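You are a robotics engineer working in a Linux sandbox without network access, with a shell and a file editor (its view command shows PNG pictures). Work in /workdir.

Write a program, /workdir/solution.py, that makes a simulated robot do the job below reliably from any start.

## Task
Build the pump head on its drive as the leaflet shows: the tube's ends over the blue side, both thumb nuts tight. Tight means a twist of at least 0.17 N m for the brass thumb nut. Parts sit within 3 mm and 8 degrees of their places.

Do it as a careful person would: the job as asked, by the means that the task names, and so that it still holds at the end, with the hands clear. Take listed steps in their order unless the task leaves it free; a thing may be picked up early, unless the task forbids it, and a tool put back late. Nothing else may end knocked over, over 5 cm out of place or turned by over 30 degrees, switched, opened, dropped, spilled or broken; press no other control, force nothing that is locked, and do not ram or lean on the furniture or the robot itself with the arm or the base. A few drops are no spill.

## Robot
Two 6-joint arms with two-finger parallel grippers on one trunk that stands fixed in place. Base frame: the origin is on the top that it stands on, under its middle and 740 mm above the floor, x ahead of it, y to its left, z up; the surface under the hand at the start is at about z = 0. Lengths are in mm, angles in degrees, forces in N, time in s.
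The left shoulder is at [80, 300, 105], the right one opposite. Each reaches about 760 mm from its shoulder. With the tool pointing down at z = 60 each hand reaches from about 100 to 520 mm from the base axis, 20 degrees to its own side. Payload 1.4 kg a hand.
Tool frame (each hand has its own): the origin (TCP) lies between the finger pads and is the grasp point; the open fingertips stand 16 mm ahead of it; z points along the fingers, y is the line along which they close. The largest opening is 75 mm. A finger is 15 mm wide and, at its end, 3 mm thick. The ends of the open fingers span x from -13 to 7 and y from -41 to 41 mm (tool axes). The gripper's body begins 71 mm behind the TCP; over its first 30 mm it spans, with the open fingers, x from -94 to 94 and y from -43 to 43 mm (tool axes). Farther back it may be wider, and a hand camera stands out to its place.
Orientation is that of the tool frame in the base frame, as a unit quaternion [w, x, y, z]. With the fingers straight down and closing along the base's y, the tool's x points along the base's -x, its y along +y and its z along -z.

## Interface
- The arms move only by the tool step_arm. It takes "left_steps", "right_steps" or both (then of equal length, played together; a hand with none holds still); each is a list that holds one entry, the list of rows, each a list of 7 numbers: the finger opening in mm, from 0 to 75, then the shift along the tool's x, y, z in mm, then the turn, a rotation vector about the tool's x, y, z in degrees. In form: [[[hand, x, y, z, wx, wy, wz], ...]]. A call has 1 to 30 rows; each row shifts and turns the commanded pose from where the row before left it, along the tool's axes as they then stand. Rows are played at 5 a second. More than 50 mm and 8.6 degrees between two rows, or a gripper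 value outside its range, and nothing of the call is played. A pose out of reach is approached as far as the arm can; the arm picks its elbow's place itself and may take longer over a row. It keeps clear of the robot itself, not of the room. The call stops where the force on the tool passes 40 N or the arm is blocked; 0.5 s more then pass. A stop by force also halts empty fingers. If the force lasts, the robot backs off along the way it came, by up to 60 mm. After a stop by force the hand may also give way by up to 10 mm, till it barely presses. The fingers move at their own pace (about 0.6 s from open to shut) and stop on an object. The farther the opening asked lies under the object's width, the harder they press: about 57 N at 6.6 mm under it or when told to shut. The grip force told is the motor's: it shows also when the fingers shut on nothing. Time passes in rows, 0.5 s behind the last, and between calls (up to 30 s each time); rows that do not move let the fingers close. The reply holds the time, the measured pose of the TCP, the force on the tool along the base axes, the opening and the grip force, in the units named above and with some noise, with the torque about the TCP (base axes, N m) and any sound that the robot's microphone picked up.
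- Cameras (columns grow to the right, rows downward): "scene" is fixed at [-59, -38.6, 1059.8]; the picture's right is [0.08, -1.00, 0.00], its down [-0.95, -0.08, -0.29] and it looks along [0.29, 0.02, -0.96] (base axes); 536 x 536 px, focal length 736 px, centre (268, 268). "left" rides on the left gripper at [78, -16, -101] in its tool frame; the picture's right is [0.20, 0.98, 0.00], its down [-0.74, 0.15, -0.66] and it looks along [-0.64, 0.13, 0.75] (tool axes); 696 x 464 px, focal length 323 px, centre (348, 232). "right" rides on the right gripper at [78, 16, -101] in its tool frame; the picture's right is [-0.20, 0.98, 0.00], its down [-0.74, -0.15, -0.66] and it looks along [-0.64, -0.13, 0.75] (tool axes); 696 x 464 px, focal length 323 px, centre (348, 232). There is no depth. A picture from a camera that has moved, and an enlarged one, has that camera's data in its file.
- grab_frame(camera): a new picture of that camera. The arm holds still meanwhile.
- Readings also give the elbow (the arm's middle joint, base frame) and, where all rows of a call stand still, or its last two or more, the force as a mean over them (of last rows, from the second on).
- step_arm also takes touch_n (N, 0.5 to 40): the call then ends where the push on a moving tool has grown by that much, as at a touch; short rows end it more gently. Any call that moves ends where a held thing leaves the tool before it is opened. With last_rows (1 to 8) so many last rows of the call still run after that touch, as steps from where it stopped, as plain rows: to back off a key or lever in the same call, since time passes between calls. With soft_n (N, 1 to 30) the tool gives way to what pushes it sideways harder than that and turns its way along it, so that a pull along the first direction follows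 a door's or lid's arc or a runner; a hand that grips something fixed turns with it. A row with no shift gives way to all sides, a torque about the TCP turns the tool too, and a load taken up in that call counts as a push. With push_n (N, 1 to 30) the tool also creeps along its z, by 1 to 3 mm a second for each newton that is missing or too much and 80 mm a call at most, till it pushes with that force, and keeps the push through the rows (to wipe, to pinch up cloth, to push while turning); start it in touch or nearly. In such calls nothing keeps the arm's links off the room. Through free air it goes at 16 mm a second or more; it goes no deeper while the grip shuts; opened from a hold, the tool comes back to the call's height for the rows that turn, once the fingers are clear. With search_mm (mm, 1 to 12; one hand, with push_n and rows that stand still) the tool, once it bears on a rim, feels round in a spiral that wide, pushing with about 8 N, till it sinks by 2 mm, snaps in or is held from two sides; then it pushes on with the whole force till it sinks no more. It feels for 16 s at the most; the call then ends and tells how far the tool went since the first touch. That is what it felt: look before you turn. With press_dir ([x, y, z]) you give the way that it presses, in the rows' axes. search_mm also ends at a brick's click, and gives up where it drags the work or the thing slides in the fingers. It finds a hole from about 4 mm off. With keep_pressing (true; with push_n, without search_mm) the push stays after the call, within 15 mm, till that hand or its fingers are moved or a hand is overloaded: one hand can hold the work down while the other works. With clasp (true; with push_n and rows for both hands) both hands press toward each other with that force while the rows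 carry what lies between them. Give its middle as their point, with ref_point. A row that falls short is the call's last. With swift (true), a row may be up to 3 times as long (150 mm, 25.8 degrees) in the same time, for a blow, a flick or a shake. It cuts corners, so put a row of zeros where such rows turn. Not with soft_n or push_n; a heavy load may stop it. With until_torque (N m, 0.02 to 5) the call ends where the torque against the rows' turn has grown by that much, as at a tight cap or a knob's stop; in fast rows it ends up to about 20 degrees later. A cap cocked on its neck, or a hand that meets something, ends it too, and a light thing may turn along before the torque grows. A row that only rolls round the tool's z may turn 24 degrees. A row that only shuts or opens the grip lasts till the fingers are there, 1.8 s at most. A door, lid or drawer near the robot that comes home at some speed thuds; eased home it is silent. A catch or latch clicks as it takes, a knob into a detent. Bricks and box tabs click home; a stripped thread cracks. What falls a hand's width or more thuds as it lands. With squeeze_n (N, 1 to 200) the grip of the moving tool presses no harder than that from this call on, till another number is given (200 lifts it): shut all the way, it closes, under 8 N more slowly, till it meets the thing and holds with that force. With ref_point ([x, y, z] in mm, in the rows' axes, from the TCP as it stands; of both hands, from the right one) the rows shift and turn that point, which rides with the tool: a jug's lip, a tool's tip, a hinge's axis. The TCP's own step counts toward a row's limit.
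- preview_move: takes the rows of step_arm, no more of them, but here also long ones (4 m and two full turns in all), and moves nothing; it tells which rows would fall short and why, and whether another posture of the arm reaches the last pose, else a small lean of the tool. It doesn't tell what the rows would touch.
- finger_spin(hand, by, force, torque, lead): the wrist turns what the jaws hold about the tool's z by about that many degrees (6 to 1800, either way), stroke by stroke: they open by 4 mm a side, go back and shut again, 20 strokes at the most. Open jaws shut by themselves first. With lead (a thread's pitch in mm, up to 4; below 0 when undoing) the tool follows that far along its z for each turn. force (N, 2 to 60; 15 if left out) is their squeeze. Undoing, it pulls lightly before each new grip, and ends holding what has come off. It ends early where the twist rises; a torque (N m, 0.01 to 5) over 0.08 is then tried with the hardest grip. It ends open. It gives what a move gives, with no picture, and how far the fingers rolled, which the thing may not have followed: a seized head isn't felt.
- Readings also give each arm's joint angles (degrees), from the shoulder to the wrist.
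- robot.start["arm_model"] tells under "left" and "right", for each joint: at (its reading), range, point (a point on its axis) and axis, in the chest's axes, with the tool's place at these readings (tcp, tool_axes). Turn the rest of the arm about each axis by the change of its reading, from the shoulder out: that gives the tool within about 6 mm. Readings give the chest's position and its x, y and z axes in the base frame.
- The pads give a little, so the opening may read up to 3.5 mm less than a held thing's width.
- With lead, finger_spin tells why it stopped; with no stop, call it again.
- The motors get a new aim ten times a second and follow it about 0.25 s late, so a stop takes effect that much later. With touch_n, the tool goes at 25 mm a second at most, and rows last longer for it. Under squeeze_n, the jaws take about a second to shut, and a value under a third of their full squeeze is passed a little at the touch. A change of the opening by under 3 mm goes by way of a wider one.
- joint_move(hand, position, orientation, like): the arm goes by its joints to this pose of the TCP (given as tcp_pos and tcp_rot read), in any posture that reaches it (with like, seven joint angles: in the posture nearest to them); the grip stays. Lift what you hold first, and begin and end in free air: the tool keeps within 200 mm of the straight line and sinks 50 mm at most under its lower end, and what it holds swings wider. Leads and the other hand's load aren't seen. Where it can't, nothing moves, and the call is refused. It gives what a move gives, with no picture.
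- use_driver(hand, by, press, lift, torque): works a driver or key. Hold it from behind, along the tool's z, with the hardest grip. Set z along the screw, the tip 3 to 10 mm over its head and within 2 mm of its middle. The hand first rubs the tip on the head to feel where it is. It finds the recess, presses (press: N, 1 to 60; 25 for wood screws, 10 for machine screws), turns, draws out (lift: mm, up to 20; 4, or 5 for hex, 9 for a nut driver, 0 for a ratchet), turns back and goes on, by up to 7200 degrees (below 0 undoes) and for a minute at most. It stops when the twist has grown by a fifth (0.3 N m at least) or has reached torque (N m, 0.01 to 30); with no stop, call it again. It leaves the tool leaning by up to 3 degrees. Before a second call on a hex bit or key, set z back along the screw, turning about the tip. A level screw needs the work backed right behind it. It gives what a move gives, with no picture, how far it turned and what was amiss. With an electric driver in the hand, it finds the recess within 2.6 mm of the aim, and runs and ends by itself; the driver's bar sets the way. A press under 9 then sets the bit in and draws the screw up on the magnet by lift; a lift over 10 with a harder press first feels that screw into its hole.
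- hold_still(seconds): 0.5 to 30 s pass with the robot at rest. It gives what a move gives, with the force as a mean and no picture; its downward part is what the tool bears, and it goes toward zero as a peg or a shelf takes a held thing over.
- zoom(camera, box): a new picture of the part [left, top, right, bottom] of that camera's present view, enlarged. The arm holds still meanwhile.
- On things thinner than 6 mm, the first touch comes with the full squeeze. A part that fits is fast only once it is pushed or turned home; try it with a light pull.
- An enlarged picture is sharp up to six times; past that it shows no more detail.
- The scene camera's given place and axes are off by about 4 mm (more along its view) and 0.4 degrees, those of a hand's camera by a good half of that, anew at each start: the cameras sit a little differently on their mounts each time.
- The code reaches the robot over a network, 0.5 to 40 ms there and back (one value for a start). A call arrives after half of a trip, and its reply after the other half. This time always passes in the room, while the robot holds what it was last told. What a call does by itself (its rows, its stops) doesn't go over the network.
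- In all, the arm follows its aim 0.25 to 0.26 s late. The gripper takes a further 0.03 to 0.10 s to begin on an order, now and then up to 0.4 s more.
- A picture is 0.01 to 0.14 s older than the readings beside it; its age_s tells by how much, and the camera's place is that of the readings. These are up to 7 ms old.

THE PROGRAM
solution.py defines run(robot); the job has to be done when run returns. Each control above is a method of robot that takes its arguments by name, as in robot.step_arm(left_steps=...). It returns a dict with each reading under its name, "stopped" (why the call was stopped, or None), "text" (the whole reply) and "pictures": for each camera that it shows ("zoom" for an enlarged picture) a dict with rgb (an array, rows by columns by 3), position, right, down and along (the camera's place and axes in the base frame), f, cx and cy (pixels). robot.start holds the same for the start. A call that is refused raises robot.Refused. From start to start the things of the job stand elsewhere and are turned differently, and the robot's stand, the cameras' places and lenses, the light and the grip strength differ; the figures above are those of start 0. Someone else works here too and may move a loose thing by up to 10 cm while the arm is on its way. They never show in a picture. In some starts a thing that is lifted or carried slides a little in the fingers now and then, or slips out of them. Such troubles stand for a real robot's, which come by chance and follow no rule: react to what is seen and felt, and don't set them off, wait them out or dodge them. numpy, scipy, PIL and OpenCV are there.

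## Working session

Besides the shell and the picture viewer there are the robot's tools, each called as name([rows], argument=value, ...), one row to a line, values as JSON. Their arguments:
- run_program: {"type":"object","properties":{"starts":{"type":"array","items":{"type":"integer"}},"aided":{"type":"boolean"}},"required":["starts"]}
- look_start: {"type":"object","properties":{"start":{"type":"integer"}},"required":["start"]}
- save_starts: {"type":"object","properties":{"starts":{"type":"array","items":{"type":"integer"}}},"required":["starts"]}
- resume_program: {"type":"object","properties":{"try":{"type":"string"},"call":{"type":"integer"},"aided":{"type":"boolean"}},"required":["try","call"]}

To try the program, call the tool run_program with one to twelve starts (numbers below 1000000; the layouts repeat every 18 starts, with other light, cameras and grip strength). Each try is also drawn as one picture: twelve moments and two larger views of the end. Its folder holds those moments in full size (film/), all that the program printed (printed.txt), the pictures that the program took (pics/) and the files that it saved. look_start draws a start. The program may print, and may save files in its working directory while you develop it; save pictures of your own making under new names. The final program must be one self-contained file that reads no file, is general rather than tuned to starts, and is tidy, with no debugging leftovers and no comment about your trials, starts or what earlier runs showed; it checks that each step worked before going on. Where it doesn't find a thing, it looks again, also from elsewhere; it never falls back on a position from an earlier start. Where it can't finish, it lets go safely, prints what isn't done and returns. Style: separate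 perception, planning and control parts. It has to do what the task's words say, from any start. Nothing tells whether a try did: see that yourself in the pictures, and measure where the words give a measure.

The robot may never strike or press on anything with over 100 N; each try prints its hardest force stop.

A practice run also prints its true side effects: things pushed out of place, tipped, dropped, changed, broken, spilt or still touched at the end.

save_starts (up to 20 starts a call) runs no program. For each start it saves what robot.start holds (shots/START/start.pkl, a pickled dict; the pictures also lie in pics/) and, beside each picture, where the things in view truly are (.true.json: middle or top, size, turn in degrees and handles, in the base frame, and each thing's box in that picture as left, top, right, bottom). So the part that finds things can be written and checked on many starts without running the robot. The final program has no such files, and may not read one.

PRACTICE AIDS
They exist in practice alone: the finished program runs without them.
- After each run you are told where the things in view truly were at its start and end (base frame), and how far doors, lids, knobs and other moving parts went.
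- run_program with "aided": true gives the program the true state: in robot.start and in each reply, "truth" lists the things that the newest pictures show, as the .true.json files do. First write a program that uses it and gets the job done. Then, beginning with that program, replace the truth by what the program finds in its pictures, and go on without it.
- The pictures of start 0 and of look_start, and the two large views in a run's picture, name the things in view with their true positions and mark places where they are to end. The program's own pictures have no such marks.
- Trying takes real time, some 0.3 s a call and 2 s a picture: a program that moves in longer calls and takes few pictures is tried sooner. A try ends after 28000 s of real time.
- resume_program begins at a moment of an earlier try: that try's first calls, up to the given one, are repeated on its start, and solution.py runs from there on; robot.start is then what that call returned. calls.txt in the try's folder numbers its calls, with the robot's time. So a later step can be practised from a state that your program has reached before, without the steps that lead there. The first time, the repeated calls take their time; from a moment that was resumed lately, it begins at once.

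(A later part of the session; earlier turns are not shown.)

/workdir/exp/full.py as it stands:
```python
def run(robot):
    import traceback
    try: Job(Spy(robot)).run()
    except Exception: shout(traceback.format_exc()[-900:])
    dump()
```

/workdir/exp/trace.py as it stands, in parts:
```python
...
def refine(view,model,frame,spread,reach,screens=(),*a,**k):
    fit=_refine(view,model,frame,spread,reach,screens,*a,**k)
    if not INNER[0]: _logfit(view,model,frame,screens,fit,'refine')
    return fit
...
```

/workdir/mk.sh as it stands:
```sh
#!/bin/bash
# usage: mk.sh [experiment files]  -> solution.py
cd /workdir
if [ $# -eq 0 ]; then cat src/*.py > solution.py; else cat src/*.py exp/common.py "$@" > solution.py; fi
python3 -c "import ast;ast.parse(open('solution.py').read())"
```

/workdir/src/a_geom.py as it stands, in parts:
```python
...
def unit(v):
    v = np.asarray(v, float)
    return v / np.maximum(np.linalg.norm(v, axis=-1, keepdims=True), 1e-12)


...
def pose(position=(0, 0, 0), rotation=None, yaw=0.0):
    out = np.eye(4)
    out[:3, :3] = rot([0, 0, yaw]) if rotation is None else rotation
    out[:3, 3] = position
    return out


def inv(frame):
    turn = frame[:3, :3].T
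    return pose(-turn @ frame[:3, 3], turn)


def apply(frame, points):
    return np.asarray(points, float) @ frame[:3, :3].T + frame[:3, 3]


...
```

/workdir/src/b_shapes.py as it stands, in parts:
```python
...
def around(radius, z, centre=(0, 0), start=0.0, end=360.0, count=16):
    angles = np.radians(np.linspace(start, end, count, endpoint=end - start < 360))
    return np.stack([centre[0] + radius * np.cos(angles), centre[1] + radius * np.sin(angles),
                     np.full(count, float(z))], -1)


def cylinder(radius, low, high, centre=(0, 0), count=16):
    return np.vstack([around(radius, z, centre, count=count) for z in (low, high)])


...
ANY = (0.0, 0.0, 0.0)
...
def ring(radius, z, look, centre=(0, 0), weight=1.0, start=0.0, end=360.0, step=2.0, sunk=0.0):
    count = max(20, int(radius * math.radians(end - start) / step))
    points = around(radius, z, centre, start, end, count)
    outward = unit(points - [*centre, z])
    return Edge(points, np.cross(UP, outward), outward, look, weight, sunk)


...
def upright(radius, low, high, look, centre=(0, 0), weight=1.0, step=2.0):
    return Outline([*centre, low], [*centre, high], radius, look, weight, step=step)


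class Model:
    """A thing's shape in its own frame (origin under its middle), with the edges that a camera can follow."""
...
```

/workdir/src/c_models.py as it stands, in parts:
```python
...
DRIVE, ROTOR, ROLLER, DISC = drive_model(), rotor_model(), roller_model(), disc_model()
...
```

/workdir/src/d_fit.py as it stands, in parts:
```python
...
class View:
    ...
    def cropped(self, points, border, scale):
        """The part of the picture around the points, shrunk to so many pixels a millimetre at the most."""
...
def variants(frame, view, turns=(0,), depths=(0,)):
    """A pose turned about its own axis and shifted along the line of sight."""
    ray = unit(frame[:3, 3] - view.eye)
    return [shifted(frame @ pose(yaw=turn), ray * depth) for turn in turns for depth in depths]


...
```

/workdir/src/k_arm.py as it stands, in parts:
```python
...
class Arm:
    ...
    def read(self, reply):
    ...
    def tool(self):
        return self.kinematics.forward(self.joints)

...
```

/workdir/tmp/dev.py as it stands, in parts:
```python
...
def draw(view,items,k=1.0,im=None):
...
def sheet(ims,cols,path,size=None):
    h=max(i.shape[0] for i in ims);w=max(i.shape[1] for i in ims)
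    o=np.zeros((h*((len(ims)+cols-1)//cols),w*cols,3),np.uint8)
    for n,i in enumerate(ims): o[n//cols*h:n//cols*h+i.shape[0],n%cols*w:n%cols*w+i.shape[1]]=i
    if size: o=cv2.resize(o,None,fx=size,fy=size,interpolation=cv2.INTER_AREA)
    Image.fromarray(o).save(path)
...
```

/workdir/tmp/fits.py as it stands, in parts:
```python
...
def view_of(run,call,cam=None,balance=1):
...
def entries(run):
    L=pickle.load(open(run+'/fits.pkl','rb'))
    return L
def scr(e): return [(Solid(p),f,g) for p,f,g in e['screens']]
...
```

View /workdir/tmp/a.png

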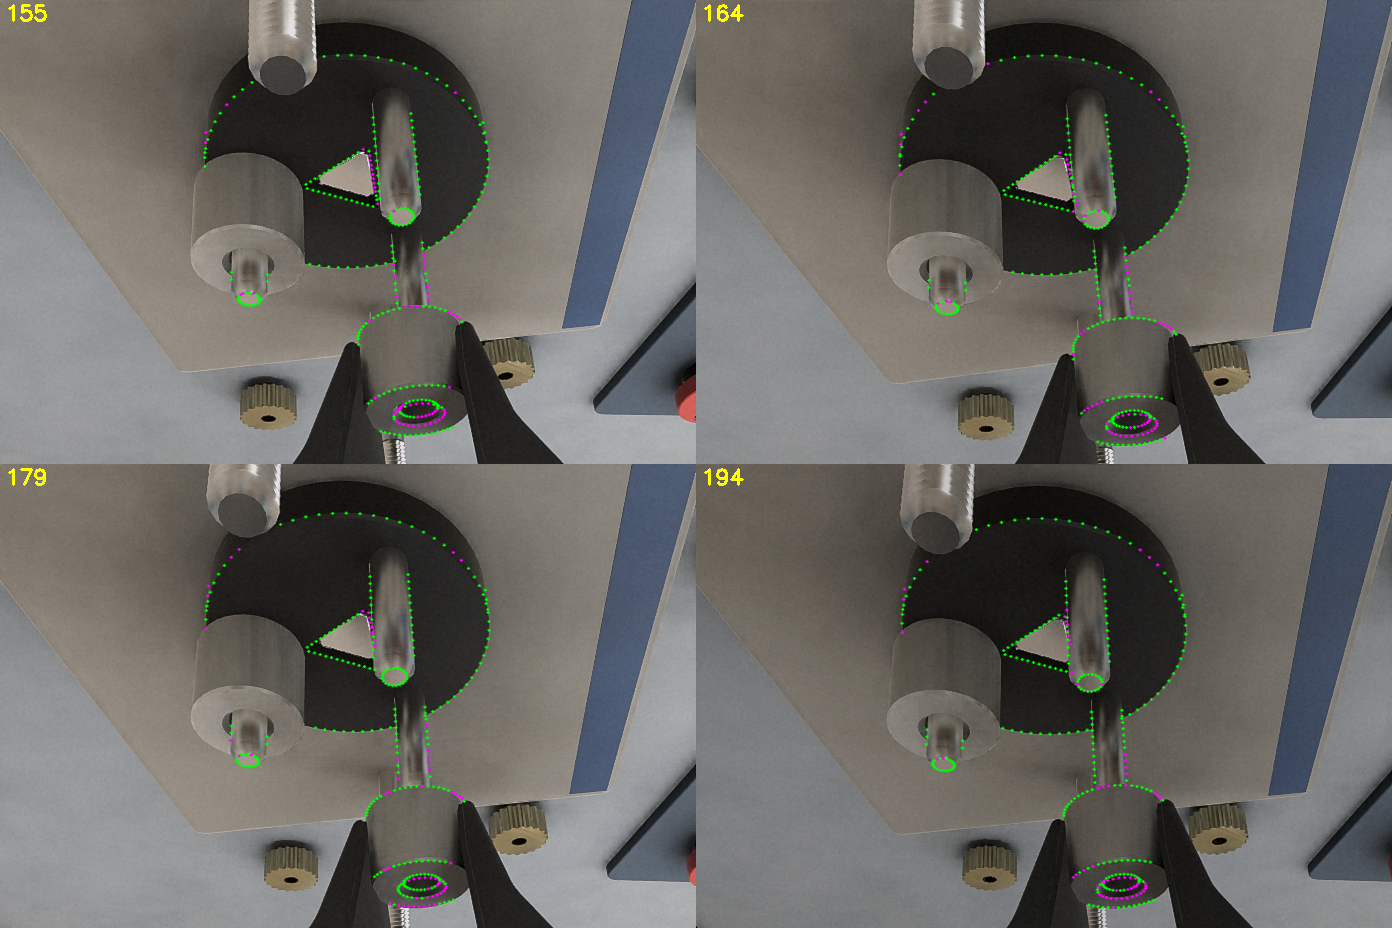

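```bash
cd /workdir && export OMP_NUM_THREADS=1 && cut -c1-200 runs/020_start6/trace.txt | awk '$1>=120 && $1<=138'; grep -E "see_held|plan ->" runs/020_start6/trace.txt | cut -c1-150 | awk '$1>=160' | head -60; python3 tmp/fits.py 020_start6 129,133,137,143
```

```text
 121   167s       refine roller s0.25 v0.6 pic121 moved [-0.6  0.4  0.1  0.5 -1.6 -0. ]
 121   167s       match roller s0.78 v0.6 pic121 moved [-2.7 -2.8  4.3  1.4 -0.2 -0. ]
 121   167s     r see_held -> hold [ 5.98  0.37 16.11] axis [-23.12  -0.75 -52.42] width 17.2
 121   167s   r insert (seat[-16.  -9.   8.])
 121   167s     r enter (seat[-16.  -9.   8.])
 122   171s       r travel -> q [ 75.  30.  59.  77. 106.  65.] at [177. 122. 147.]
 123   171s         match drive s0.95 v0.5 pic123 moved [ 0.7 -3.3  0.8 -0.2 -0.2  0.3]
 123   171s       r see_drive -> bias [ 2.61  3.09 -2.25  1.63  4.79 -4.49]
 124   171s         refine roller s0.77 v0.6 pic124 moved [-0.6 -0.5  0.5 -0.6  2.2  0. ]
 124   171s       r see_held -> hold [ 6.68  0.71 15.21] axis [-24.83  -2.08 -51.6 ] width 17.2
 124   171s         refine rotor s0.87 v0.7 pic124 moved [-0.2  0.2  0.   0.  -0.   0.3]
 124   171s       r see_work -> [1.9 3.0 64.7] y134.8 t2.6 lag [ 0.07  1.   -0.26  0.18  0.45  0.39] F [0.6, 0.8, 1.2] T [-0.03, 0.02, 0.05]
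 126   174s       r settle -> miss [-0.65 -0.35 -1.45] rot [-0.31 -0.1   0.15]
 127   174s         refine drive s0.89 v0.5 pic127 moved [ 0.4 -0.8  0.4 -0.1 -0.1  0.1]
 127   174s       r see_drive -> bias [ 2.6   3.   -2.    1.53  4.95 -4.48]
 128   174s         refine roller s0.63 v0.6 pic128 moved [-0.5 -0.2  0.1 -0.6  0.6 -0. ]
 128   174s         match roller s0.64 v0.6 pic128 moved [-0.5 -0.2  0.1 -0.6  0.6  0. ]
 128   174s       r see_held -> hold [ 7.17  0.95 14.83] axis [-25.56  -2.13 -51.24] width 17.2
 128   174s         refine rotor s0.79 v0.7 pic128 moved [ 0.8 -0.1 -0.   0.   0.  -0.4]
 128   174s       r see_work -> [0.3 0.8 25.3] y135.5 t0.8 lag [ 0.12  0.56  0.59 -0.37  0.2   0.35] F [0.1, 0.1, 3.0] T [-0.02, 0.05, 0.02]
 134   184s       r settle -> miss [-0.4   0.71 -1.04] rot [ 0.29  0.42 -0.25]
 136   186s         refine drive s0.92 v0.5 pic136 moved [ 0.1  0.  -0.5  0.   0.   0.1]
 136   186s       r see_drive -> bias [ 2.55  3.05 -2.21  1.72  4.9  -4.41]
 137   186s         refine roller s0.61 v0.6 pic137 moved [ 0.   0.1 -0.1  0.   0.3 -0. ]
 137   186s         match roller s0.69 v0.7 pic137 moved [-1.2 -0.9  0.7  0.2  0.4 -0. ]
 137   186s       r see_held -> hold [ 8.14  1.35 13.51] axis [-25.63  -2.58 -51.19] width 17.2
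 137   186s         refine rotor s0.89 v0.7 pic137 moved [ 0.1 -0.1  0.   0.   0.   0.2]
 137   186s       r see_work -> [1.9 -0.9 25.9] y134.5 t0.7 lag [-0.08  1.73  0.38 -0.29 -0.08  0.17] F [-0.3, -3.1, 2.9] T [-0.01, 0.03, 0.01]
 164   216s       r see_held -> hold [ 7.48  1.07 14.24] axis [-25.19  -1.84 -51.43] width 17.2
 170   222s       r see_held -> hold [ 8.33  1.39 13.07] axis [-25.35  -2.   -51.35] width 17.2
 179   234s       r see_held -> hold [ 7.36  0.96 14.35] axis [-25.01  -1.92 -51.52] width 17.2
 185   240s       r see_held -> hold [ 7.87  1.2  13.77] axis [-25.25  -2.26 -51.39] width 17.2
 194   251s       r see_held -> hold [ 6.74  0.68 15.26] axis [-25.25  -0.83 -51.43] width 17.2
 206   268s    plan -> (right roller[125.0 -15.0 0.0] y30.0 t0.0 seat[-16.  -9.   8.]) cpu 42
 218   280s     r see_held -> hold [ 2.44  0.29 17.37] axis [-12.64  -1.07 -55.88] width 17.3
 221   284s       r see_held -> hold [ 2.08  0.09 17.41] axis [ -9.94   0.06 -56.43] width 17.3
 227   292s       r see_held -> hold [ 1.86  0.04 18.  ] axis [-12.21  -0.04 -55.98] width 17.3
 235   302s       r see_held -> hold [ 2.71  0.14 16.94] axis [-12.5    0.58 -55.92] width 17.3
 241   308s    plan -> (left roller[200.8 218.3 -0.6] y0.0 t1.1 seat[16. -9.  8.]) cpu 44
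 255   329s     l see_held -> hold [ 0.45 -0.1  19.56] axis [  0.09   0.4  -57.3 ] width 17.2
 258   335s       l see_held -> hold [ 0.72 -0.22 19.12] axis [  0.16   0.5  -57.3 ] width 17.2
 264   342s       l see_held -> hold [ 0.65 -0.15 19.37] axis [ -0.12   0.38 -57.3 ] width 17.2
 272   352s       l see_held -> hold [ 0.68 -0.12 19.35] axis [ -0.14   0.33 -57.3 ] width 17.2
 278   358s    plan -> (left disc[343.0 276.4 14.1] y3.9 t0.9 seat[ 0  0 24]) cpu 46
 291   376s     l see_held -> hold [ 1.51 -0.05 18.37] axis [ -0.6    0.59 -57.29] width 48.4
 294   379s       l see_held -> hold [ 1.42 -0.02 18.59] axis [ -0.57   0.51 -57.29] width 48.4
 300   386s       l see_held -> hold [ 1.42 -0.03 18.54] axis [ -0.53   0.56 -57.29] width 48.4
 308   396s       l see_held -> hold [ 1.41 -0.01 18.51] axis [ -0.48   0.46 -57.3 ] width 48.4
 313   400s    plan -> (right track[294.6 -229.9 2.8] y175.0 t0.6 seat[ 0.  0. 58.]) cpu 48
 325   414s     r see_held -> hold [ 4.32 38.49 42.03] axis [ -9.35  -0.4  -56.53] width 12.5
 328   418s       r see_held -> hold [ 4.36 38.47 41.96] axis [ -9.36  -0.37 -56.53] width 12.5
 333   423s       r see_held -> hold [ 4.37 38.51 41.85] axis [ -9.28  -0.47 -56.54] width 12.5
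 343   436s       r see_held -> hold [ 4.47 38.52 41.8 ] axis [ -9.41  -0.55 -56.52] width 12.5
 349   444s    plan -> (right cover[213.4 -335.1 -2.4] y14.1 t2.6 seat[ 0.  0. 92.]) cpu 49
 362   460s     r see_held -> hold [-0.86 -0.01 28.08] axis [  4.92   0.05 -57.09] width 18.5
 365   466s       r see_held -> hold [-0.86  0.01 28.07] axis [  4.91   0.01 -57.09] width 18.5
 371   472s       r see_held -> hold [-0.86 -0.02 28.06] axis [  4.97   0.01 -57.08] width 18.5
 380   484s       r see_held -> hold [-0.84 -0.03 28.03] axis [  5.01  -0.08 -57.08] width 18.5
 386   490s    plan -> (left nut[324.6 167.9 -4.1] y6.2 t0.5 seat[-54.   0.  97.]) cpu 52
 401   513s     l see_held -> hold [ 0.55  0.18 21.37] axis [ -0.52  -0.86 -57.29] width 23.7
 404   515s       l see_held -> hold [ 0.38  0.18 21.55] axis [ -0.05  -0.61 -57.3 ] width 23.7
 410   522s       l see_held -> hold [ 0.32  0.16 21.58] axis [  0.11  -0.45 -57.3 ] width 23.7
 420   534s       l see_held -> hold [-0.02 -0.1  21.51] axis [  2.11   1.19 -57.25] width 23.8
 565   829s    plan -> (left nut[356.4 72.7 -3.6] y2.6 t0.7 seat[54.  0. 97.]) cpu 57
 578   844s     l see_held -> hold [ 1.54  0.12 22.79] axis [ -1.1   -0.42 -57.29] width 23.1
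 581   847s       l see_held -> hold [ 1.38  0.13 22.93] axis [ -0.43  -0.4  -57.3 ] width 23.1
 586   852s       l see_held -> hold [ 1.29  0.12 23.01] axis [ -0.27  -0.3  -57.3 ] width 23.1
 595   864s       l see_held -> hold [ 0.94 -0.23 22.97] axis [  2.02   1.71 -57.24] width 23.3Traceback (most recent call last):
  File "/workdir/tmp/fits.py", line 21, in <module>
    if not es: v=view_of(run,c);im=draw(v,[])
                 ~~~~~~~^^^^^^^
  File "/workdir/tmp/fits.py", line 11, in view_of
    f=fs[cs.index(call)][:-4]
         ~~~~~~~~^^^^^^
ValueError: 129 is not in list
```

View /workdir/tmp/a.png

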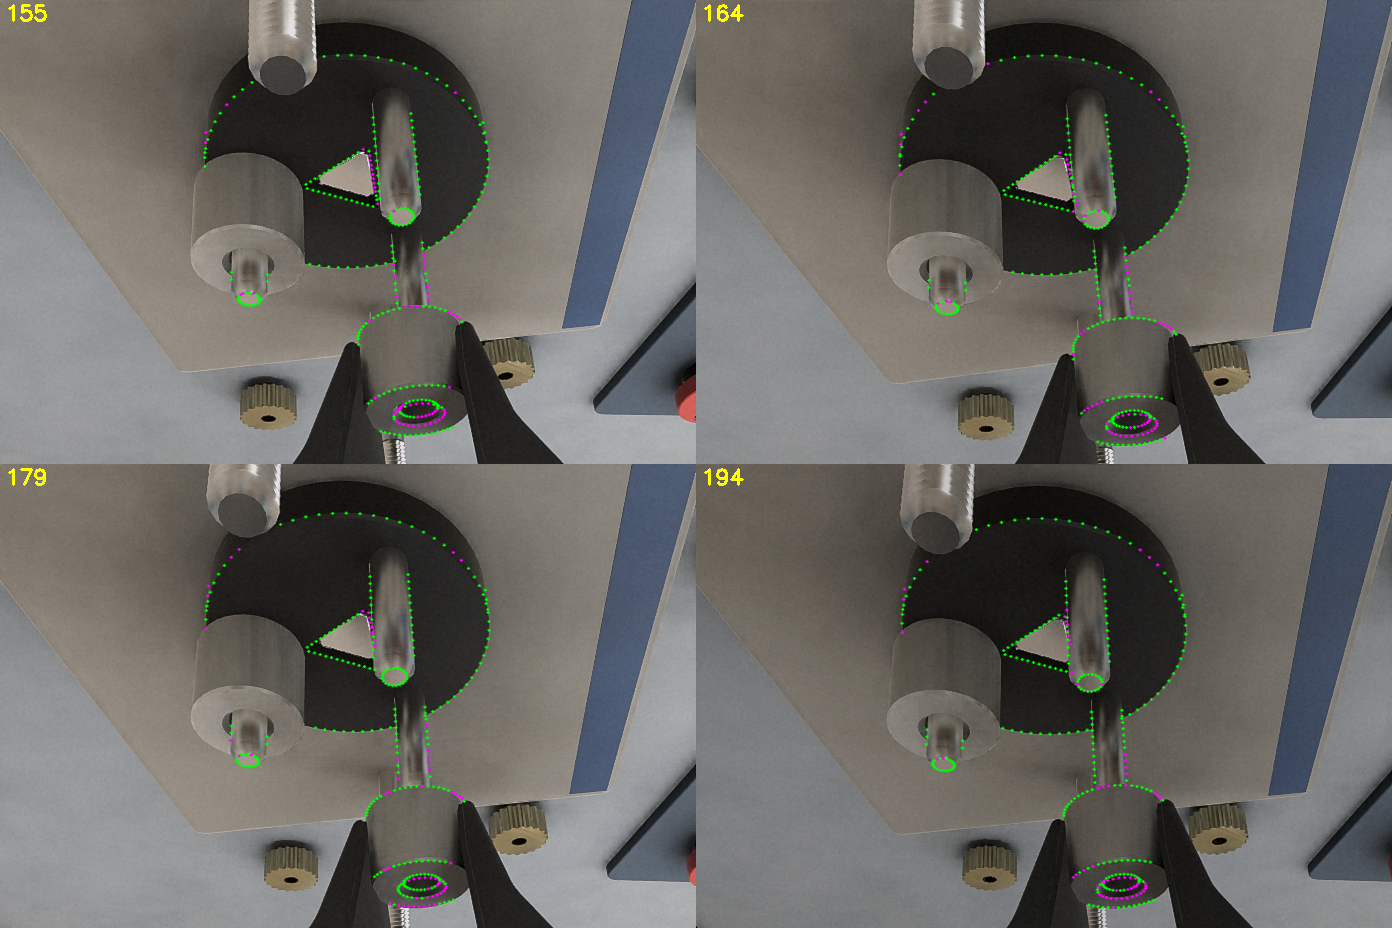

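```bash
cd /workdir && export OMP_NUM_THREADS=1 && cat > tmp/t6.py <<'EOF'
import sys;sys.argv=sys.argv[:1]
exec(open('/workdir/tmp/fits.py').read())
def centred(hold):
    axis = unit(hold[:3, 2] * [1, 0, 1])
    return pose(hold[:3, 3] * [1, 0, 1], np.column_stack([np.cross([0,1,0], axis), [0,1,0], axis]))
def alt():
    edges = [ring(9.53, 15.4, ANY, step=1.0), ring(9.0,16,ANY,step=1.0), ring(9.53, 0.55, ANY, weight=0.5, step=1.0),
             upright(9.53, 1, 15, ANY, step=1.0), ring(3.28, 14.8, ANY, step=0.7, sunk=1.3),
             ring(4.35, 16, ANY, weight=0.3, step=1.0)]
    return Model("roller", [cylinder(9.5, 0, 15.7)], edges, 0.0, 16.0)
ALT=alt();ims=[]
for run in ('runs/020_start6','runs/020_start0'):
    L={e['call']:e for e in entries(run) if e['model']=='roller'}
    for c,e in L.items():
        s=scr(e);tool=s[0][1];h=inv(tool)@e['frame']
        if abs(h[1,3])>3 or h[2,3]>25 or s[0][0].pieces[0][:,1].max()>17.5: continue
        v=view_of(run,c,e['cam'],e['balance']);out=[]
        for m,sp,g in ((ROLLER,[4,.03,4,.1,4,5],tool@centred(h)),(ALT,[4,4,4,4,4,5],e['frame']),(ALT,[4,.03,4,.1,4,5],tool@centred(h))):
            f=refine(v,m,g,sp,1.5,s);k=inv(tool)@f.frame;out.append(f"{k[:3,3]} {k[0,2]*57.3:5.1f} s{f.score:.2f}")
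            if c in (164,185) and m is ROLLER: ims+=[draw(v.cropped(apply(f.frame,m.corners),2,99),[],3.5),draw(v.cropped(apply(f.frame,m.corners),2,99),[(m,f.frame,s)],3.5)]
        print(c,h[:3,3],f"s{e['score']:.2f} |",' | '.join(out))
sheet(ims[:4],2,'tmp/a.png')
EOF
python3 tmp/t6.py
```

```text
82 [ 0.93 -0.18 24.98] s0.88 | [ 0.87 -0.   25.1 ]  -0.5 s0.87 | [ 0.94 -0.19 24.92]  -0.3 s0.87 | [ 0.91 -0.   25.  ]  -0.4 s0.82
85 [ 0.93 -0.17 24.99] s0.95 | [ 0.82 -0.   25.14]  -0.4 s0.95 | [ 0.98 -0.19 24.85]  -0.3 s0.95 | [ 0.8 -0.  25.1]  -0.2 s0.93
91 [ 1.05 -0.17 24.87] s0.93 | [ 1.01 -0.   24.94]  -0.6 s0.91 | [ 1.09 -0.2  24.76]  -0.4 s0.90 | [ 0.98 -0.   24.92]  -0.4 s0.87
96 [ 1.13 -0.18 24.8 ] s0.94 | [ 1.01 -0.   25.03]  -0.7 s0.92 | [ 1.17 -0.19 24.7 ]  -0.5 s0.91 | [ 0.99 -0.   24.99]  -0.6 s0.88
121 [ 5.98  0.37 16.11] s0.78 | [ 5.51  0.   16.66] -22.9 s0.67 | [ 5.66  0.31 16.49] -22.2 s0.63 | [ 5.62  0.   16.86] -22.9 s0.59
124 [ 6.68  0.71 15.21] s0.77 | [ 6.67  0.   15.45] -25.6 s0.73 | [ 6.83  0.88 15.36] -25.6 s0.65 | [ 5.38  0.   17.27] -23.4 s0.76
128 [ 7.17  0.95 14.83] s0.64 | [ 7.1  0.  14.7] -25.2 s0.61 | [ 6.03  0.5  16.1 ] -23.1 s0.64 | [ 6.38 -0.   16.02] -23.8 s0.62
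137 [ 8.14  1.35 13.51] s0.69 | [ 8.    0.   13.57] -25.4 s0.62 | [ 7.18  1.   14.92] -25.8 s0.58 | [ 6.3   0.   16.13] -23.9 s0.57
143 [ 5.85  0.3  16.22] s0.65 | [ 5.83 -0.   16.25] -24.8 s0.60 | [ 6.46  0.14 15.93] -25.9 s0.55 | [ 6.46  0.   15.93] -25.9 s0.54
149 [ 5.6   0.3  16.55] s0.71 | [ 4.87  0.   17.46] -24.5 s0.63 | [ 5.7   0.26 16.84] -25.7 s0.57 | [ 5.25  0.   17.41] -25.6 s0.54
155 [ 7.08  0.79 14.68] s0.77 | [ 5.68  0.   16.45] -24.8 s0.56 | [ 7.14  0.89 14.99] -25.9 s0.59 | [ 6.93  0.   15.31] -26.0 s0.55
164 [ 7.48  1.07 14.24] s0.70 | [ 7.4   0.   14.31] -25.1 s0.63 | [ 7.38  1.06 14.62] -25.7 s0.63 | [ 7.41  0.   14.7 ] -26.0 s0.55
170 [ 8.33  1.39 13.07] s0.69 | [ 7.17  0.   14.62] -25.1 s0.65 | [ 6.9   0.86 15.3 ] -25.8 s0.52 | [ 7.13  0.   15.09] -26.1 s0.54
179 [ 6.81  0.84 15.37] s0.68 | [ 6.18  0.   16.23] -25.7 s0.58 | [ 6.94  0.85 15.26] -25.8 s0.62 | [ 5.89  0.   16.64] -25.8 s0.57
185 [ 7.87  1.2  13.77] s0.70 | [ 6.92  0.   14.92] -25.0 s0.60 | [ 7.37  0.97 14.67] -25.7 s0.59 | [ 6.7   0.   15.63] -26.0 s0.54
194 [ 6.74  0.68 15.26] s0.68 | [ 6.1   0.   15.98] -24.9 s0.54 | [ 6.77  0.75 15.47] -25.8 s0.58 | [ 6.01  0.   16.52] -23.8 s0.59
218 [ 2.44  0.29 17.37] s0.73 | [ 2.5   0.   17.47] -13.1 s0.65 | [ 2.07  0.2  17.52] -10.0 s0.80 | [ 1.94  0.   17.71] -10.1 s0.83
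221 [ 2.08  0.09 17.41] s0.84 | [ 1.91  0.   17.61]  -9.8 s0.86 | [ 1.92  0.03 17.63]  -9.7 s0.89 | [ 1.8   0.   17.78]  -9.6 s0.90
227 [ 1.86  0.04 18.  ] s0.71 | [ 2.14  0.   17.76] -12.5 s0.79 | [ 2.04  0.18 17.59] -10.1 s0.75 | [ 1.82  0.   17.87] -10.0 s0.77
235 [ 2.71  0.14 16.94] s0.70 | [ 1.82  0.   18.01] -12.2 s0.60 | [ 2.08  0.13 17.55] -10.1 s0.76 | [ 1.88  0.   17.82] -10.0 s0.74
255 [ 0.45 -0.1  19.56] s0.86 | [ 0.49 -0.   19.53]   0.0 s0.86 | [ 0.53 -0.15 19.41]   0.2 s0.78 | [ 0.54 -0.   19.43]   0.1 s0.80
258 [ 0.72 -0.22 19.12] s0.87 | [ 0.54 -0.   19.42]   0.1 s0.88 | [ 0.77 -0.23 19.02]   0.3 s0.87 | [ 0.51 -0.   19.44]   0.2 s0.87
264 [ 0.65 -0.15 19.37] s0.84 | [ 0.53 -0.   19.51]  -0.1 s0.83 | [ 0.7  -0.16 19.27]  -0.0 s0.83 | [ 0.54 -0.   19.47]   0.0 s0.79
272 [ 0.68 -0.12 19.35] s0.84 | [ 0.64 -0.   19.4 ]  -0.1 s0.79 | [ 0.74 -0.14 19.25]  -0.1 s0.82 | [ 0.65 -0.   19.35]   0.0 s0.80
100 [-1.01 -0.12 20.65] s0.91 | [-1.3  -0.   21.09]  -0.1 s0.89 | [-1.08 -0.08 20.74]  -0.0 s0.85 | [-1.24 -0.   20.97]   0.0 s0.86
103 [-0.83 -0.06 20.92] s0.72 | [-1.05 -0.   21.25]  -3.1 s0.75 | [-0.84 -0.15 20.5 ]  -0.2 s0.79 | [-1.05 -0.   20.77]  -0.1 s0.80
109 [-0.92  0.05 21.02] s0.73 | [-1.04 -0.   21.21]  -3.0 s0.79 | [-0.96 -0.1  20.61]  -0.1 s0.77 | [-1.12 -0.   20.8 ]  -0.0 s0.79
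116 [-0.46 -0.31 20.16] s0.75 | [-1.25 -0.   21.6 ]  -3.2 s0.74 | [-0.45 -0.24 19.73]   0.2 s0.84 | [-1.06 -0.   20.39]   0.7 s0.75
132 [-0.52 -0.06 18.47] s0.89 | [-0.65 -0.   18.63]  -0.1 s0.88 | [-0.45 -0.07 18.37]  -0.1 s0.83 | [-0.61 -0.   18.55]  -0.0 s0.80
135 [-0.41 -0.07 18.39] s0.93 | [-0.6  -0.   18.62]  -0.2 s0.94 | [-0.4  -0.07 18.32]  -0.0 s0.92 | [-0.61 -0.   18.57]   0.1 s0.91
141 [-0.25 -0.19 18.11] s0.93 | [-0.6  -0.   18.65]  -0.2 s0.91 | [-0.32 -0.22 18.25]  -0.2 s0.90 | [-0.6  -0.   18.61]  -0.1 s0.83
148 [-0.15 -0.15 18.12] s0.89 | [-0.42 -0.   18.46]  -0.4 s0.92 | [-0.16 -0.17 18.11]  -0.4 s0.88 | [-0.37 -0.   18.37]  -0.2 s0.90
167 [-0.38 -0.06 21.05] s0.91 | [-0.46 -0.   21.18]  -0.1 s0.92 | [-0.33 -0.09 20.95]  -0.1 s0.87 | [-0.45 -0.   21.11]  -0.0 s0.87
170 [-0.89  0.12 22.36] s0.69 | [-0.78  0.   22.09]  -2.8 s0.69 | [-0.73  0.04 21.56]   0.2 s0.78 | [-0.66  0.   21.41]   0.3 s0.77
176 [-0.44 -0.11 21.03] s0.72 | [-0.6  -0.   21.29]  -0.0 s0.71 | [-0.32 -0.2  20.67]   0.6 s0.70 | [-0.54 -0.   21.13]   0.2 s0.70
182 [-0.26 -0.11 20.95] s0.75 | [-0.42 -0.   21.16]  -0.2 s0.74 | [-0.23 -0.11 20.88]  -0.2 s0.73 | [-0.34 -0.   21.01]  -0.1 s0.72
```

View /workdir/tmp/a.png

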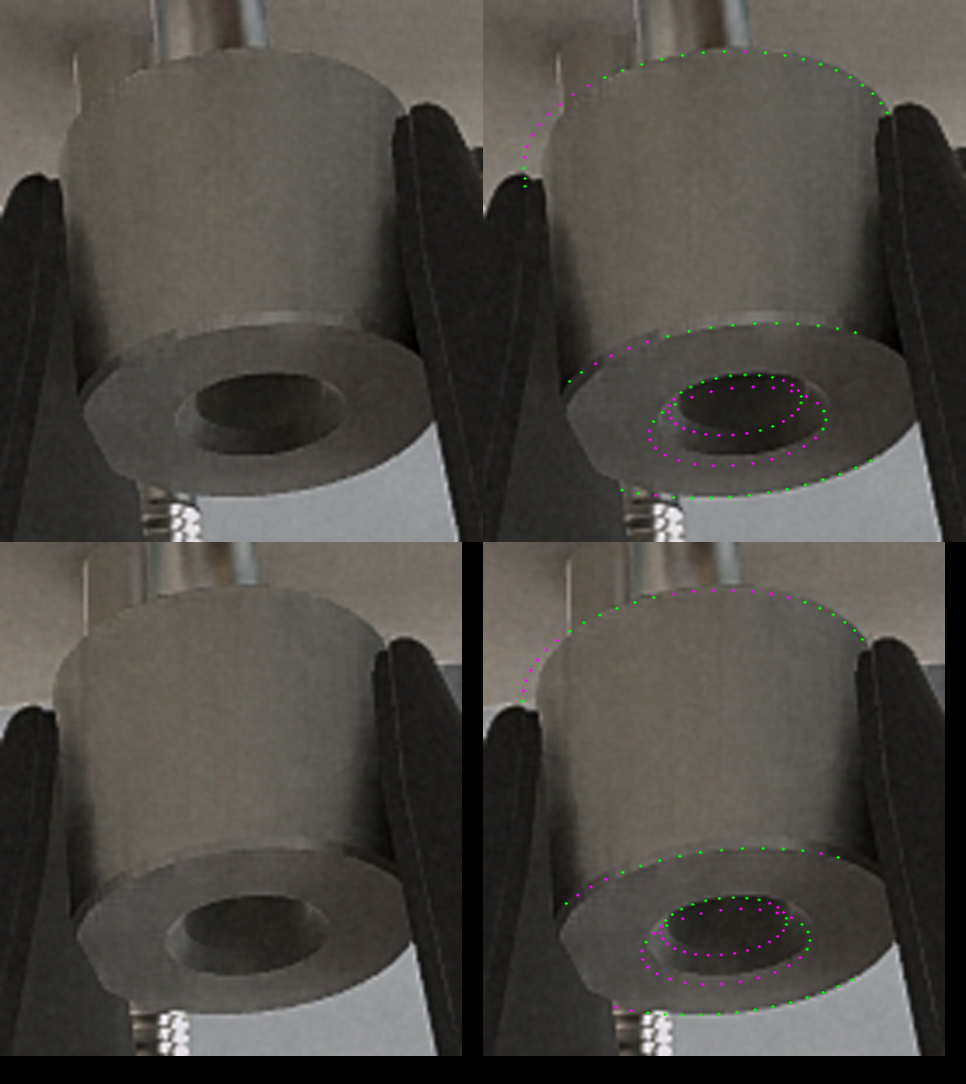

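```bash
cd /workdir && export OMP_NUM_THREADS=1 && cat > tmp/t6.py <<'EOF'
import sys;sys.argv=sys.argv[:1]
exec(open('/workdir/tmp/fits.py').read())
def centred(hold):
    axis = unit(hold[:3, 2] * [1, 0, 1])
    return pose(hold[:3, 3] * [1, 0, 1], np.column_stack([np.cross([0,1,0], axis), [0,1,0], axis]))
def alt(r1=9.0,w1=1,w2=1,w3=1,w4=.3,r4=4.35,z3=14.8,sunk=1.3):
    edges = [ring(9.53, 15.4, ANY, step=1.0,weight=w2), ring(r1,16,ANY,step=1.0,weight=w1), ring(9.53, 0.55, ANY, weight=0.5, step=1.0),
             upright(9.53, 1, 15, ANY, step=1.0), ring(3.28, z3, ANY, step=0.7, sunk=sunk,weight=w3),
             ring(r4, 16, ANY, weight=w4, step=0.7)]
    return Model("roller", [np.vstack([cylinder(9.5, 0, 15.4),around(9.0,16)])], edges, 0.0, 16.0)
ims=[];MS=(ROLLER,alt(),alt(w2=.5,w3=.5,w4=.7,sunk=0))
for run in ('runs/020_start6','runs/020_start0'):
    L={e['call']:e for e in entries(run) if e['model']=='roller'}
    for c,e in L.items():
        s=scr(e);tool=s[0][1];h=inv(tool)@e['frame']
        if abs(h[1,3])>3 or h[2,3]>25 or s[0][0].pieces[0][:,1].max()>17.5: continue
        v=view_of(run,c,e['cam'],e['balance']);out=[]
        for m in MS:
            f=max(refine(v,m,tool@centred(inv(tool)@g),[4,.03,4,.1,4,5],1.0,s) for g in variants(e['frame'],v,depths=np.arange(-6,10,1.5)))
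            k=inv(tool)@f.frame;out.append(f"{k[:3,3]} {k[0,2]*57.3:5.1f} s{f.score:.2f}")
            if c in (164,185): ims+=[draw(v.cropped(apply(f.frame,m.corners),2,99),[(m,f.frame,s)],3.2)]
        print(c,h[:3,3],f"s{e['score']:.2f} |",' | '.join(out))
sheet(ims[:6],3,'tmp/a.png')
EOF
python3 tmp/t6.py
```

```text
82 [ 0.93 -0.18 24.98] s0.88 | [ 0.81 -0.   25.17]  -0.4 s0.88 | [ 0.93 -0.   24.98]  -0.4 s0.82 | [ 0.81 -0.   24.98]   0.5 s0.73
85 [ 0.93 -0.17 24.99] s0.95 | [ 0.82 -0.   25.14]  -0.4 s0.96 | [ 0.78 -0.   25.11]  -0.2 s0.94 | [ 0.64 -0.   25.18]   0.4 s0.85
91 [ 1.05 -0.17 24.87] s0.93 | [ 0.91 -0.   25.06]  -0.5 s0.93 | [ 0.89 -0.   25.02]  -0.3 s0.89 | [ 0.95 -0.01 24.87]   0.1 s0.81
96 [ 1.13 -0.18 24.8 ] s0.94 | [ 0.91 -0.   25.15]  -0.7 s0.93 | [ 0.93 -0.   25.06]  -0.5 s0.89 | [ 0.79 -0.   25.12]   0.2 s0.85
121 [ 5.98  0.37 16.11] s0.78 | [ 5.75  0.   16.36] -23.0 s0.69 | [ 5.31  0.   17.3 ] -22.9 s0.63 | [ 5.39  0.   17.24] -22.9 s0.82
124 [ 6.68  0.71 15.21] s0.77 | [ 4.93 -0.   17.46] -22.8 s0.76 | [ 5.14  0.   17.6 ] -23.3 s0.78 | [ 5.38  0.   17.33] -23.2 s0.87
128 [ 7.17  0.95 14.83] s0.64 | [ 7.37  0.   14.37] -25.3 s0.66 | [ 5.5   0.   17.13] -23.1 s0.69 | [ 5.38  0.   17.29] -23.0 s0.81
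137 [ 8.14  1.35 13.51] s0.69 | [ 4.97  0.   17.4 ] -22.8 s0.66 | [ 5.04  0.   17.7 ] -22.9 s0.69 | [ 5.27  0.   17.46] -23.0 s0.82
143 [ 5.85  0.3  16.22] s0.65 | [ 7.08  0.   14.75] -25.2 s0.66 | [ 5.08  0.   17.65] -22.9 s0.65 | [ 5.06  0.   17.7 ] -22.9 s0.77
149 [ 5.6   0.3  16.55] s0.71 | [ 5.93  0.   16.16] -24.9 s0.65 | [ 5.01 -0.   17.75] -22.9 s0.60 | [ 5.3   0.   17.41] -23.0 s0.82
155 [ 7.08  0.79 14.68] s0.77 | [ 4.63 -0.   17.78] -22.7 s0.64 | [ 4.91 -0.   17.84] -22.9 s0.63 | [ 5.28  0.   17.42] -23.0 s0.80
164 [ 7.48  1.07 14.24] s0.70 | [ 7.28  0.   14.46] -25.1 s0.65 | [ 5.12  0.   17.6 ] -22.9 s0.63 | [ 5.3   0.   17.41] -23.0 s0.76
170 [ 8.33  1.39 13.07] s0.69 | [ 7.24  0.   14.55] -25.2 s0.69 | [ 5.27  0.   17.45] -23.1 s0.69 | [ 5.09  0.   17.69] -23.0 s0.85
179 [ 6.81  0.84 15.37] s0.68 | [ 7.07  0.   14.8 ] -25.3 s0.68 | [ 4.86  0.   17.94] -22.9 s0.70 | [ 4.98  0.   17.82] -23.0 s0.84
185 [ 7.87  1.2  13.77] s0.70 | [ 7.27  0.   14.49] -25.1 s0.65 | [ 5.09  0.   17.65] -23.0 s0.71 | [ 5.2   0.   17.53] -23.0 s0.83
194 [ 6.74  0.68 15.26] s0.68 | [ 5.07  0.   17.23] -24.6 s0.62 | [ 5.19  0.   17.52] -23.0 s0.67 | [ 5.18  0.   17.55] -23.0 s0.82
218 [ 2.44  0.29 17.37] s0.73 | [ 2.78  0.   16.9 ] -12.7 s0.71 | [ 1.65  0.   17.96]  -9.2 s0.85 | [ 1.69  0.   17.98]  -9.3 s0.87
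221 [ 2.08  0.09 17.41] s0.84 | [ 1.76  0.   17.79]  -9.8 s0.86 | [ 1.32 -0.   18.3 ]  -9.3 s0.90 | [ 1.48 -0.   18.2 ]  -9.3 s0.94
227 [ 1.86  0.04 18.  ] s0.71 | [ 2.13  0.   17.77] -12.5 s0.79 | [ 1.7   0.   18.02] -10.0 s0.78 | [ 1.82  0.   17.94] -10.0 s0.89
235 [ 2.71  0.14 16.94] s0.70 | [ 1.68  0.   17.95]  -9.8 s0.77 | [ 1.76  0.   17.95] -10.0 s0.75 | [ 1.58  0.   18.14]  -9.2 s0.84
255 [ 0.45 -0.1  19.56] s0.86 | [ 0.35  0.   19.69]   0.1 s0.87 | [ 0.44 -0.   19.54]   0.2 s0.80 | [ 0.39 -0.   19.47]   0.9 s0.68
258 [ 0.72 -0.22 19.12] s0.87 | [ 0.51 -0.   19.47]   0.1 s0.88 | [ 0.52 -0.   19.28]   0.8 s0.89 | [ 0.36 -0.   19.6 ]   0.7 s0.88
264 [ 0.65 -0.15 19.37] s0.84 | [ 0.59 -0.   19.45]  -0.1 s0.83 | [ 0.59 -0.   19.42]  -0.0 s0.81 | [ 0.5  -0.01 19.41]   0.7 s0.86
272 [ 0.68 -0.12 19.35] s0.84 | [ 0.58 -0.   19.47]  -0.1 s0.80 | [ 0.55 -0.   19.45]   0.1 s0.81 | [ 0.49 -0.   19.42]   0.8 s0.87
100 [-1.01 -0.12 20.65] s0.91 | [-1.31 -0.   21.1 ]  -0.1 s0.90 | [-1.27 -0.   21.01]   0.0 s0.86 | [-1.26 -0.   20.88]   0.6 s0.84
103 [-0.83 -0.06 20.92] s0.72 | [-1.16 -0.   21.37]  -3.0 s0.75 | [-1.03 -0.   20.74]  -0.1 s0.80 | [-1.09 -0.   20.8 ]  -0.0 s0.73
109 [-0.92  0.05 21.02] s0.73 | [-1.06 -0.   21.24]  -3.0 s0.80 | [-1.11 -0.   20.78]  -0.0 s0.81 | [-1.12 -0.   20.76]   0.2 s0.79
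116 [-0.46 -0.31 20.16] s0.75 | [-1.27 -0.   21.63]  -3.1 s0.74 | [-0.97 -0.   20.31]   0.5 s0.73 | [-0.88 -0.   20.22]   0.5 s0.67
132 [-0.52 -0.06 18.47] s0.89 | [-0.75  0.   18.75]  -0.0 s0.88 | [-0.7  -0.   18.66]   0.0 s0.82 | [-0.74 -0.   18.58]   0.8 s0.78
135 [-0.41 -0.07 18.39] s0.93 | [-0.57 -0.   18.59]  -0.2 s0.94 | [-0.59 -0.   18.56]   0.0 s0.91 | [-0.57 -0.   18.55]   0.1 s0.86
141 [-0.25 -0.19 18.11] s0.93 | [-0.5  -0.   18.52]  -0.2 s0.91 | [-0.75 -0.   18.8 ]  -0.0 s0.83 | [-0.7 -0.  18.7]   0.3 s0.74
148 [-0.15 -0.15 18.12] s0.89 | [-0.31 -0.   18.34]  -0.4 s0.93 | [-0.35 -0.   18.35]  -0.3 s0.90 | [-0.4  -0.   18.43]  -0.3 s0.85
167 [-0.38 -0.06 21.05] s0.91 | [-0.49 -0.   21.22]  -0.1 s0.92 | [-0.51 -0.   21.18]   0.0 s0.91 | [-0.45 -0.   20.98]   0.7 s0.88
170 [-0.89  0.12 22.36] s0.69 | [-0.61 -0.   21.84]  -2.9 s0.74 | [-0.61 -0.   21.86]  -2.9 s0.65 | [-0.66  0.   21.89]  -2.8 s0.58
176 [-0.44 -0.11 21.03] s0.72 | [-0.65  0.   21.37]  -0.0 s0.72 | [-0.38 -0.   20.78]   0.6 s0.70 | [-0.55 -0.   21.13]   0.7 s0.60
182 [-0.26 -0.11 20.95] s0.75 | [-0.55 -0.   21.3 ]  -0.2 s0.77 | [-0.43 -0.   21.13]  -0.1 s0.75 | [-0.5  -0.   21.13]   0.4 s0.79
```

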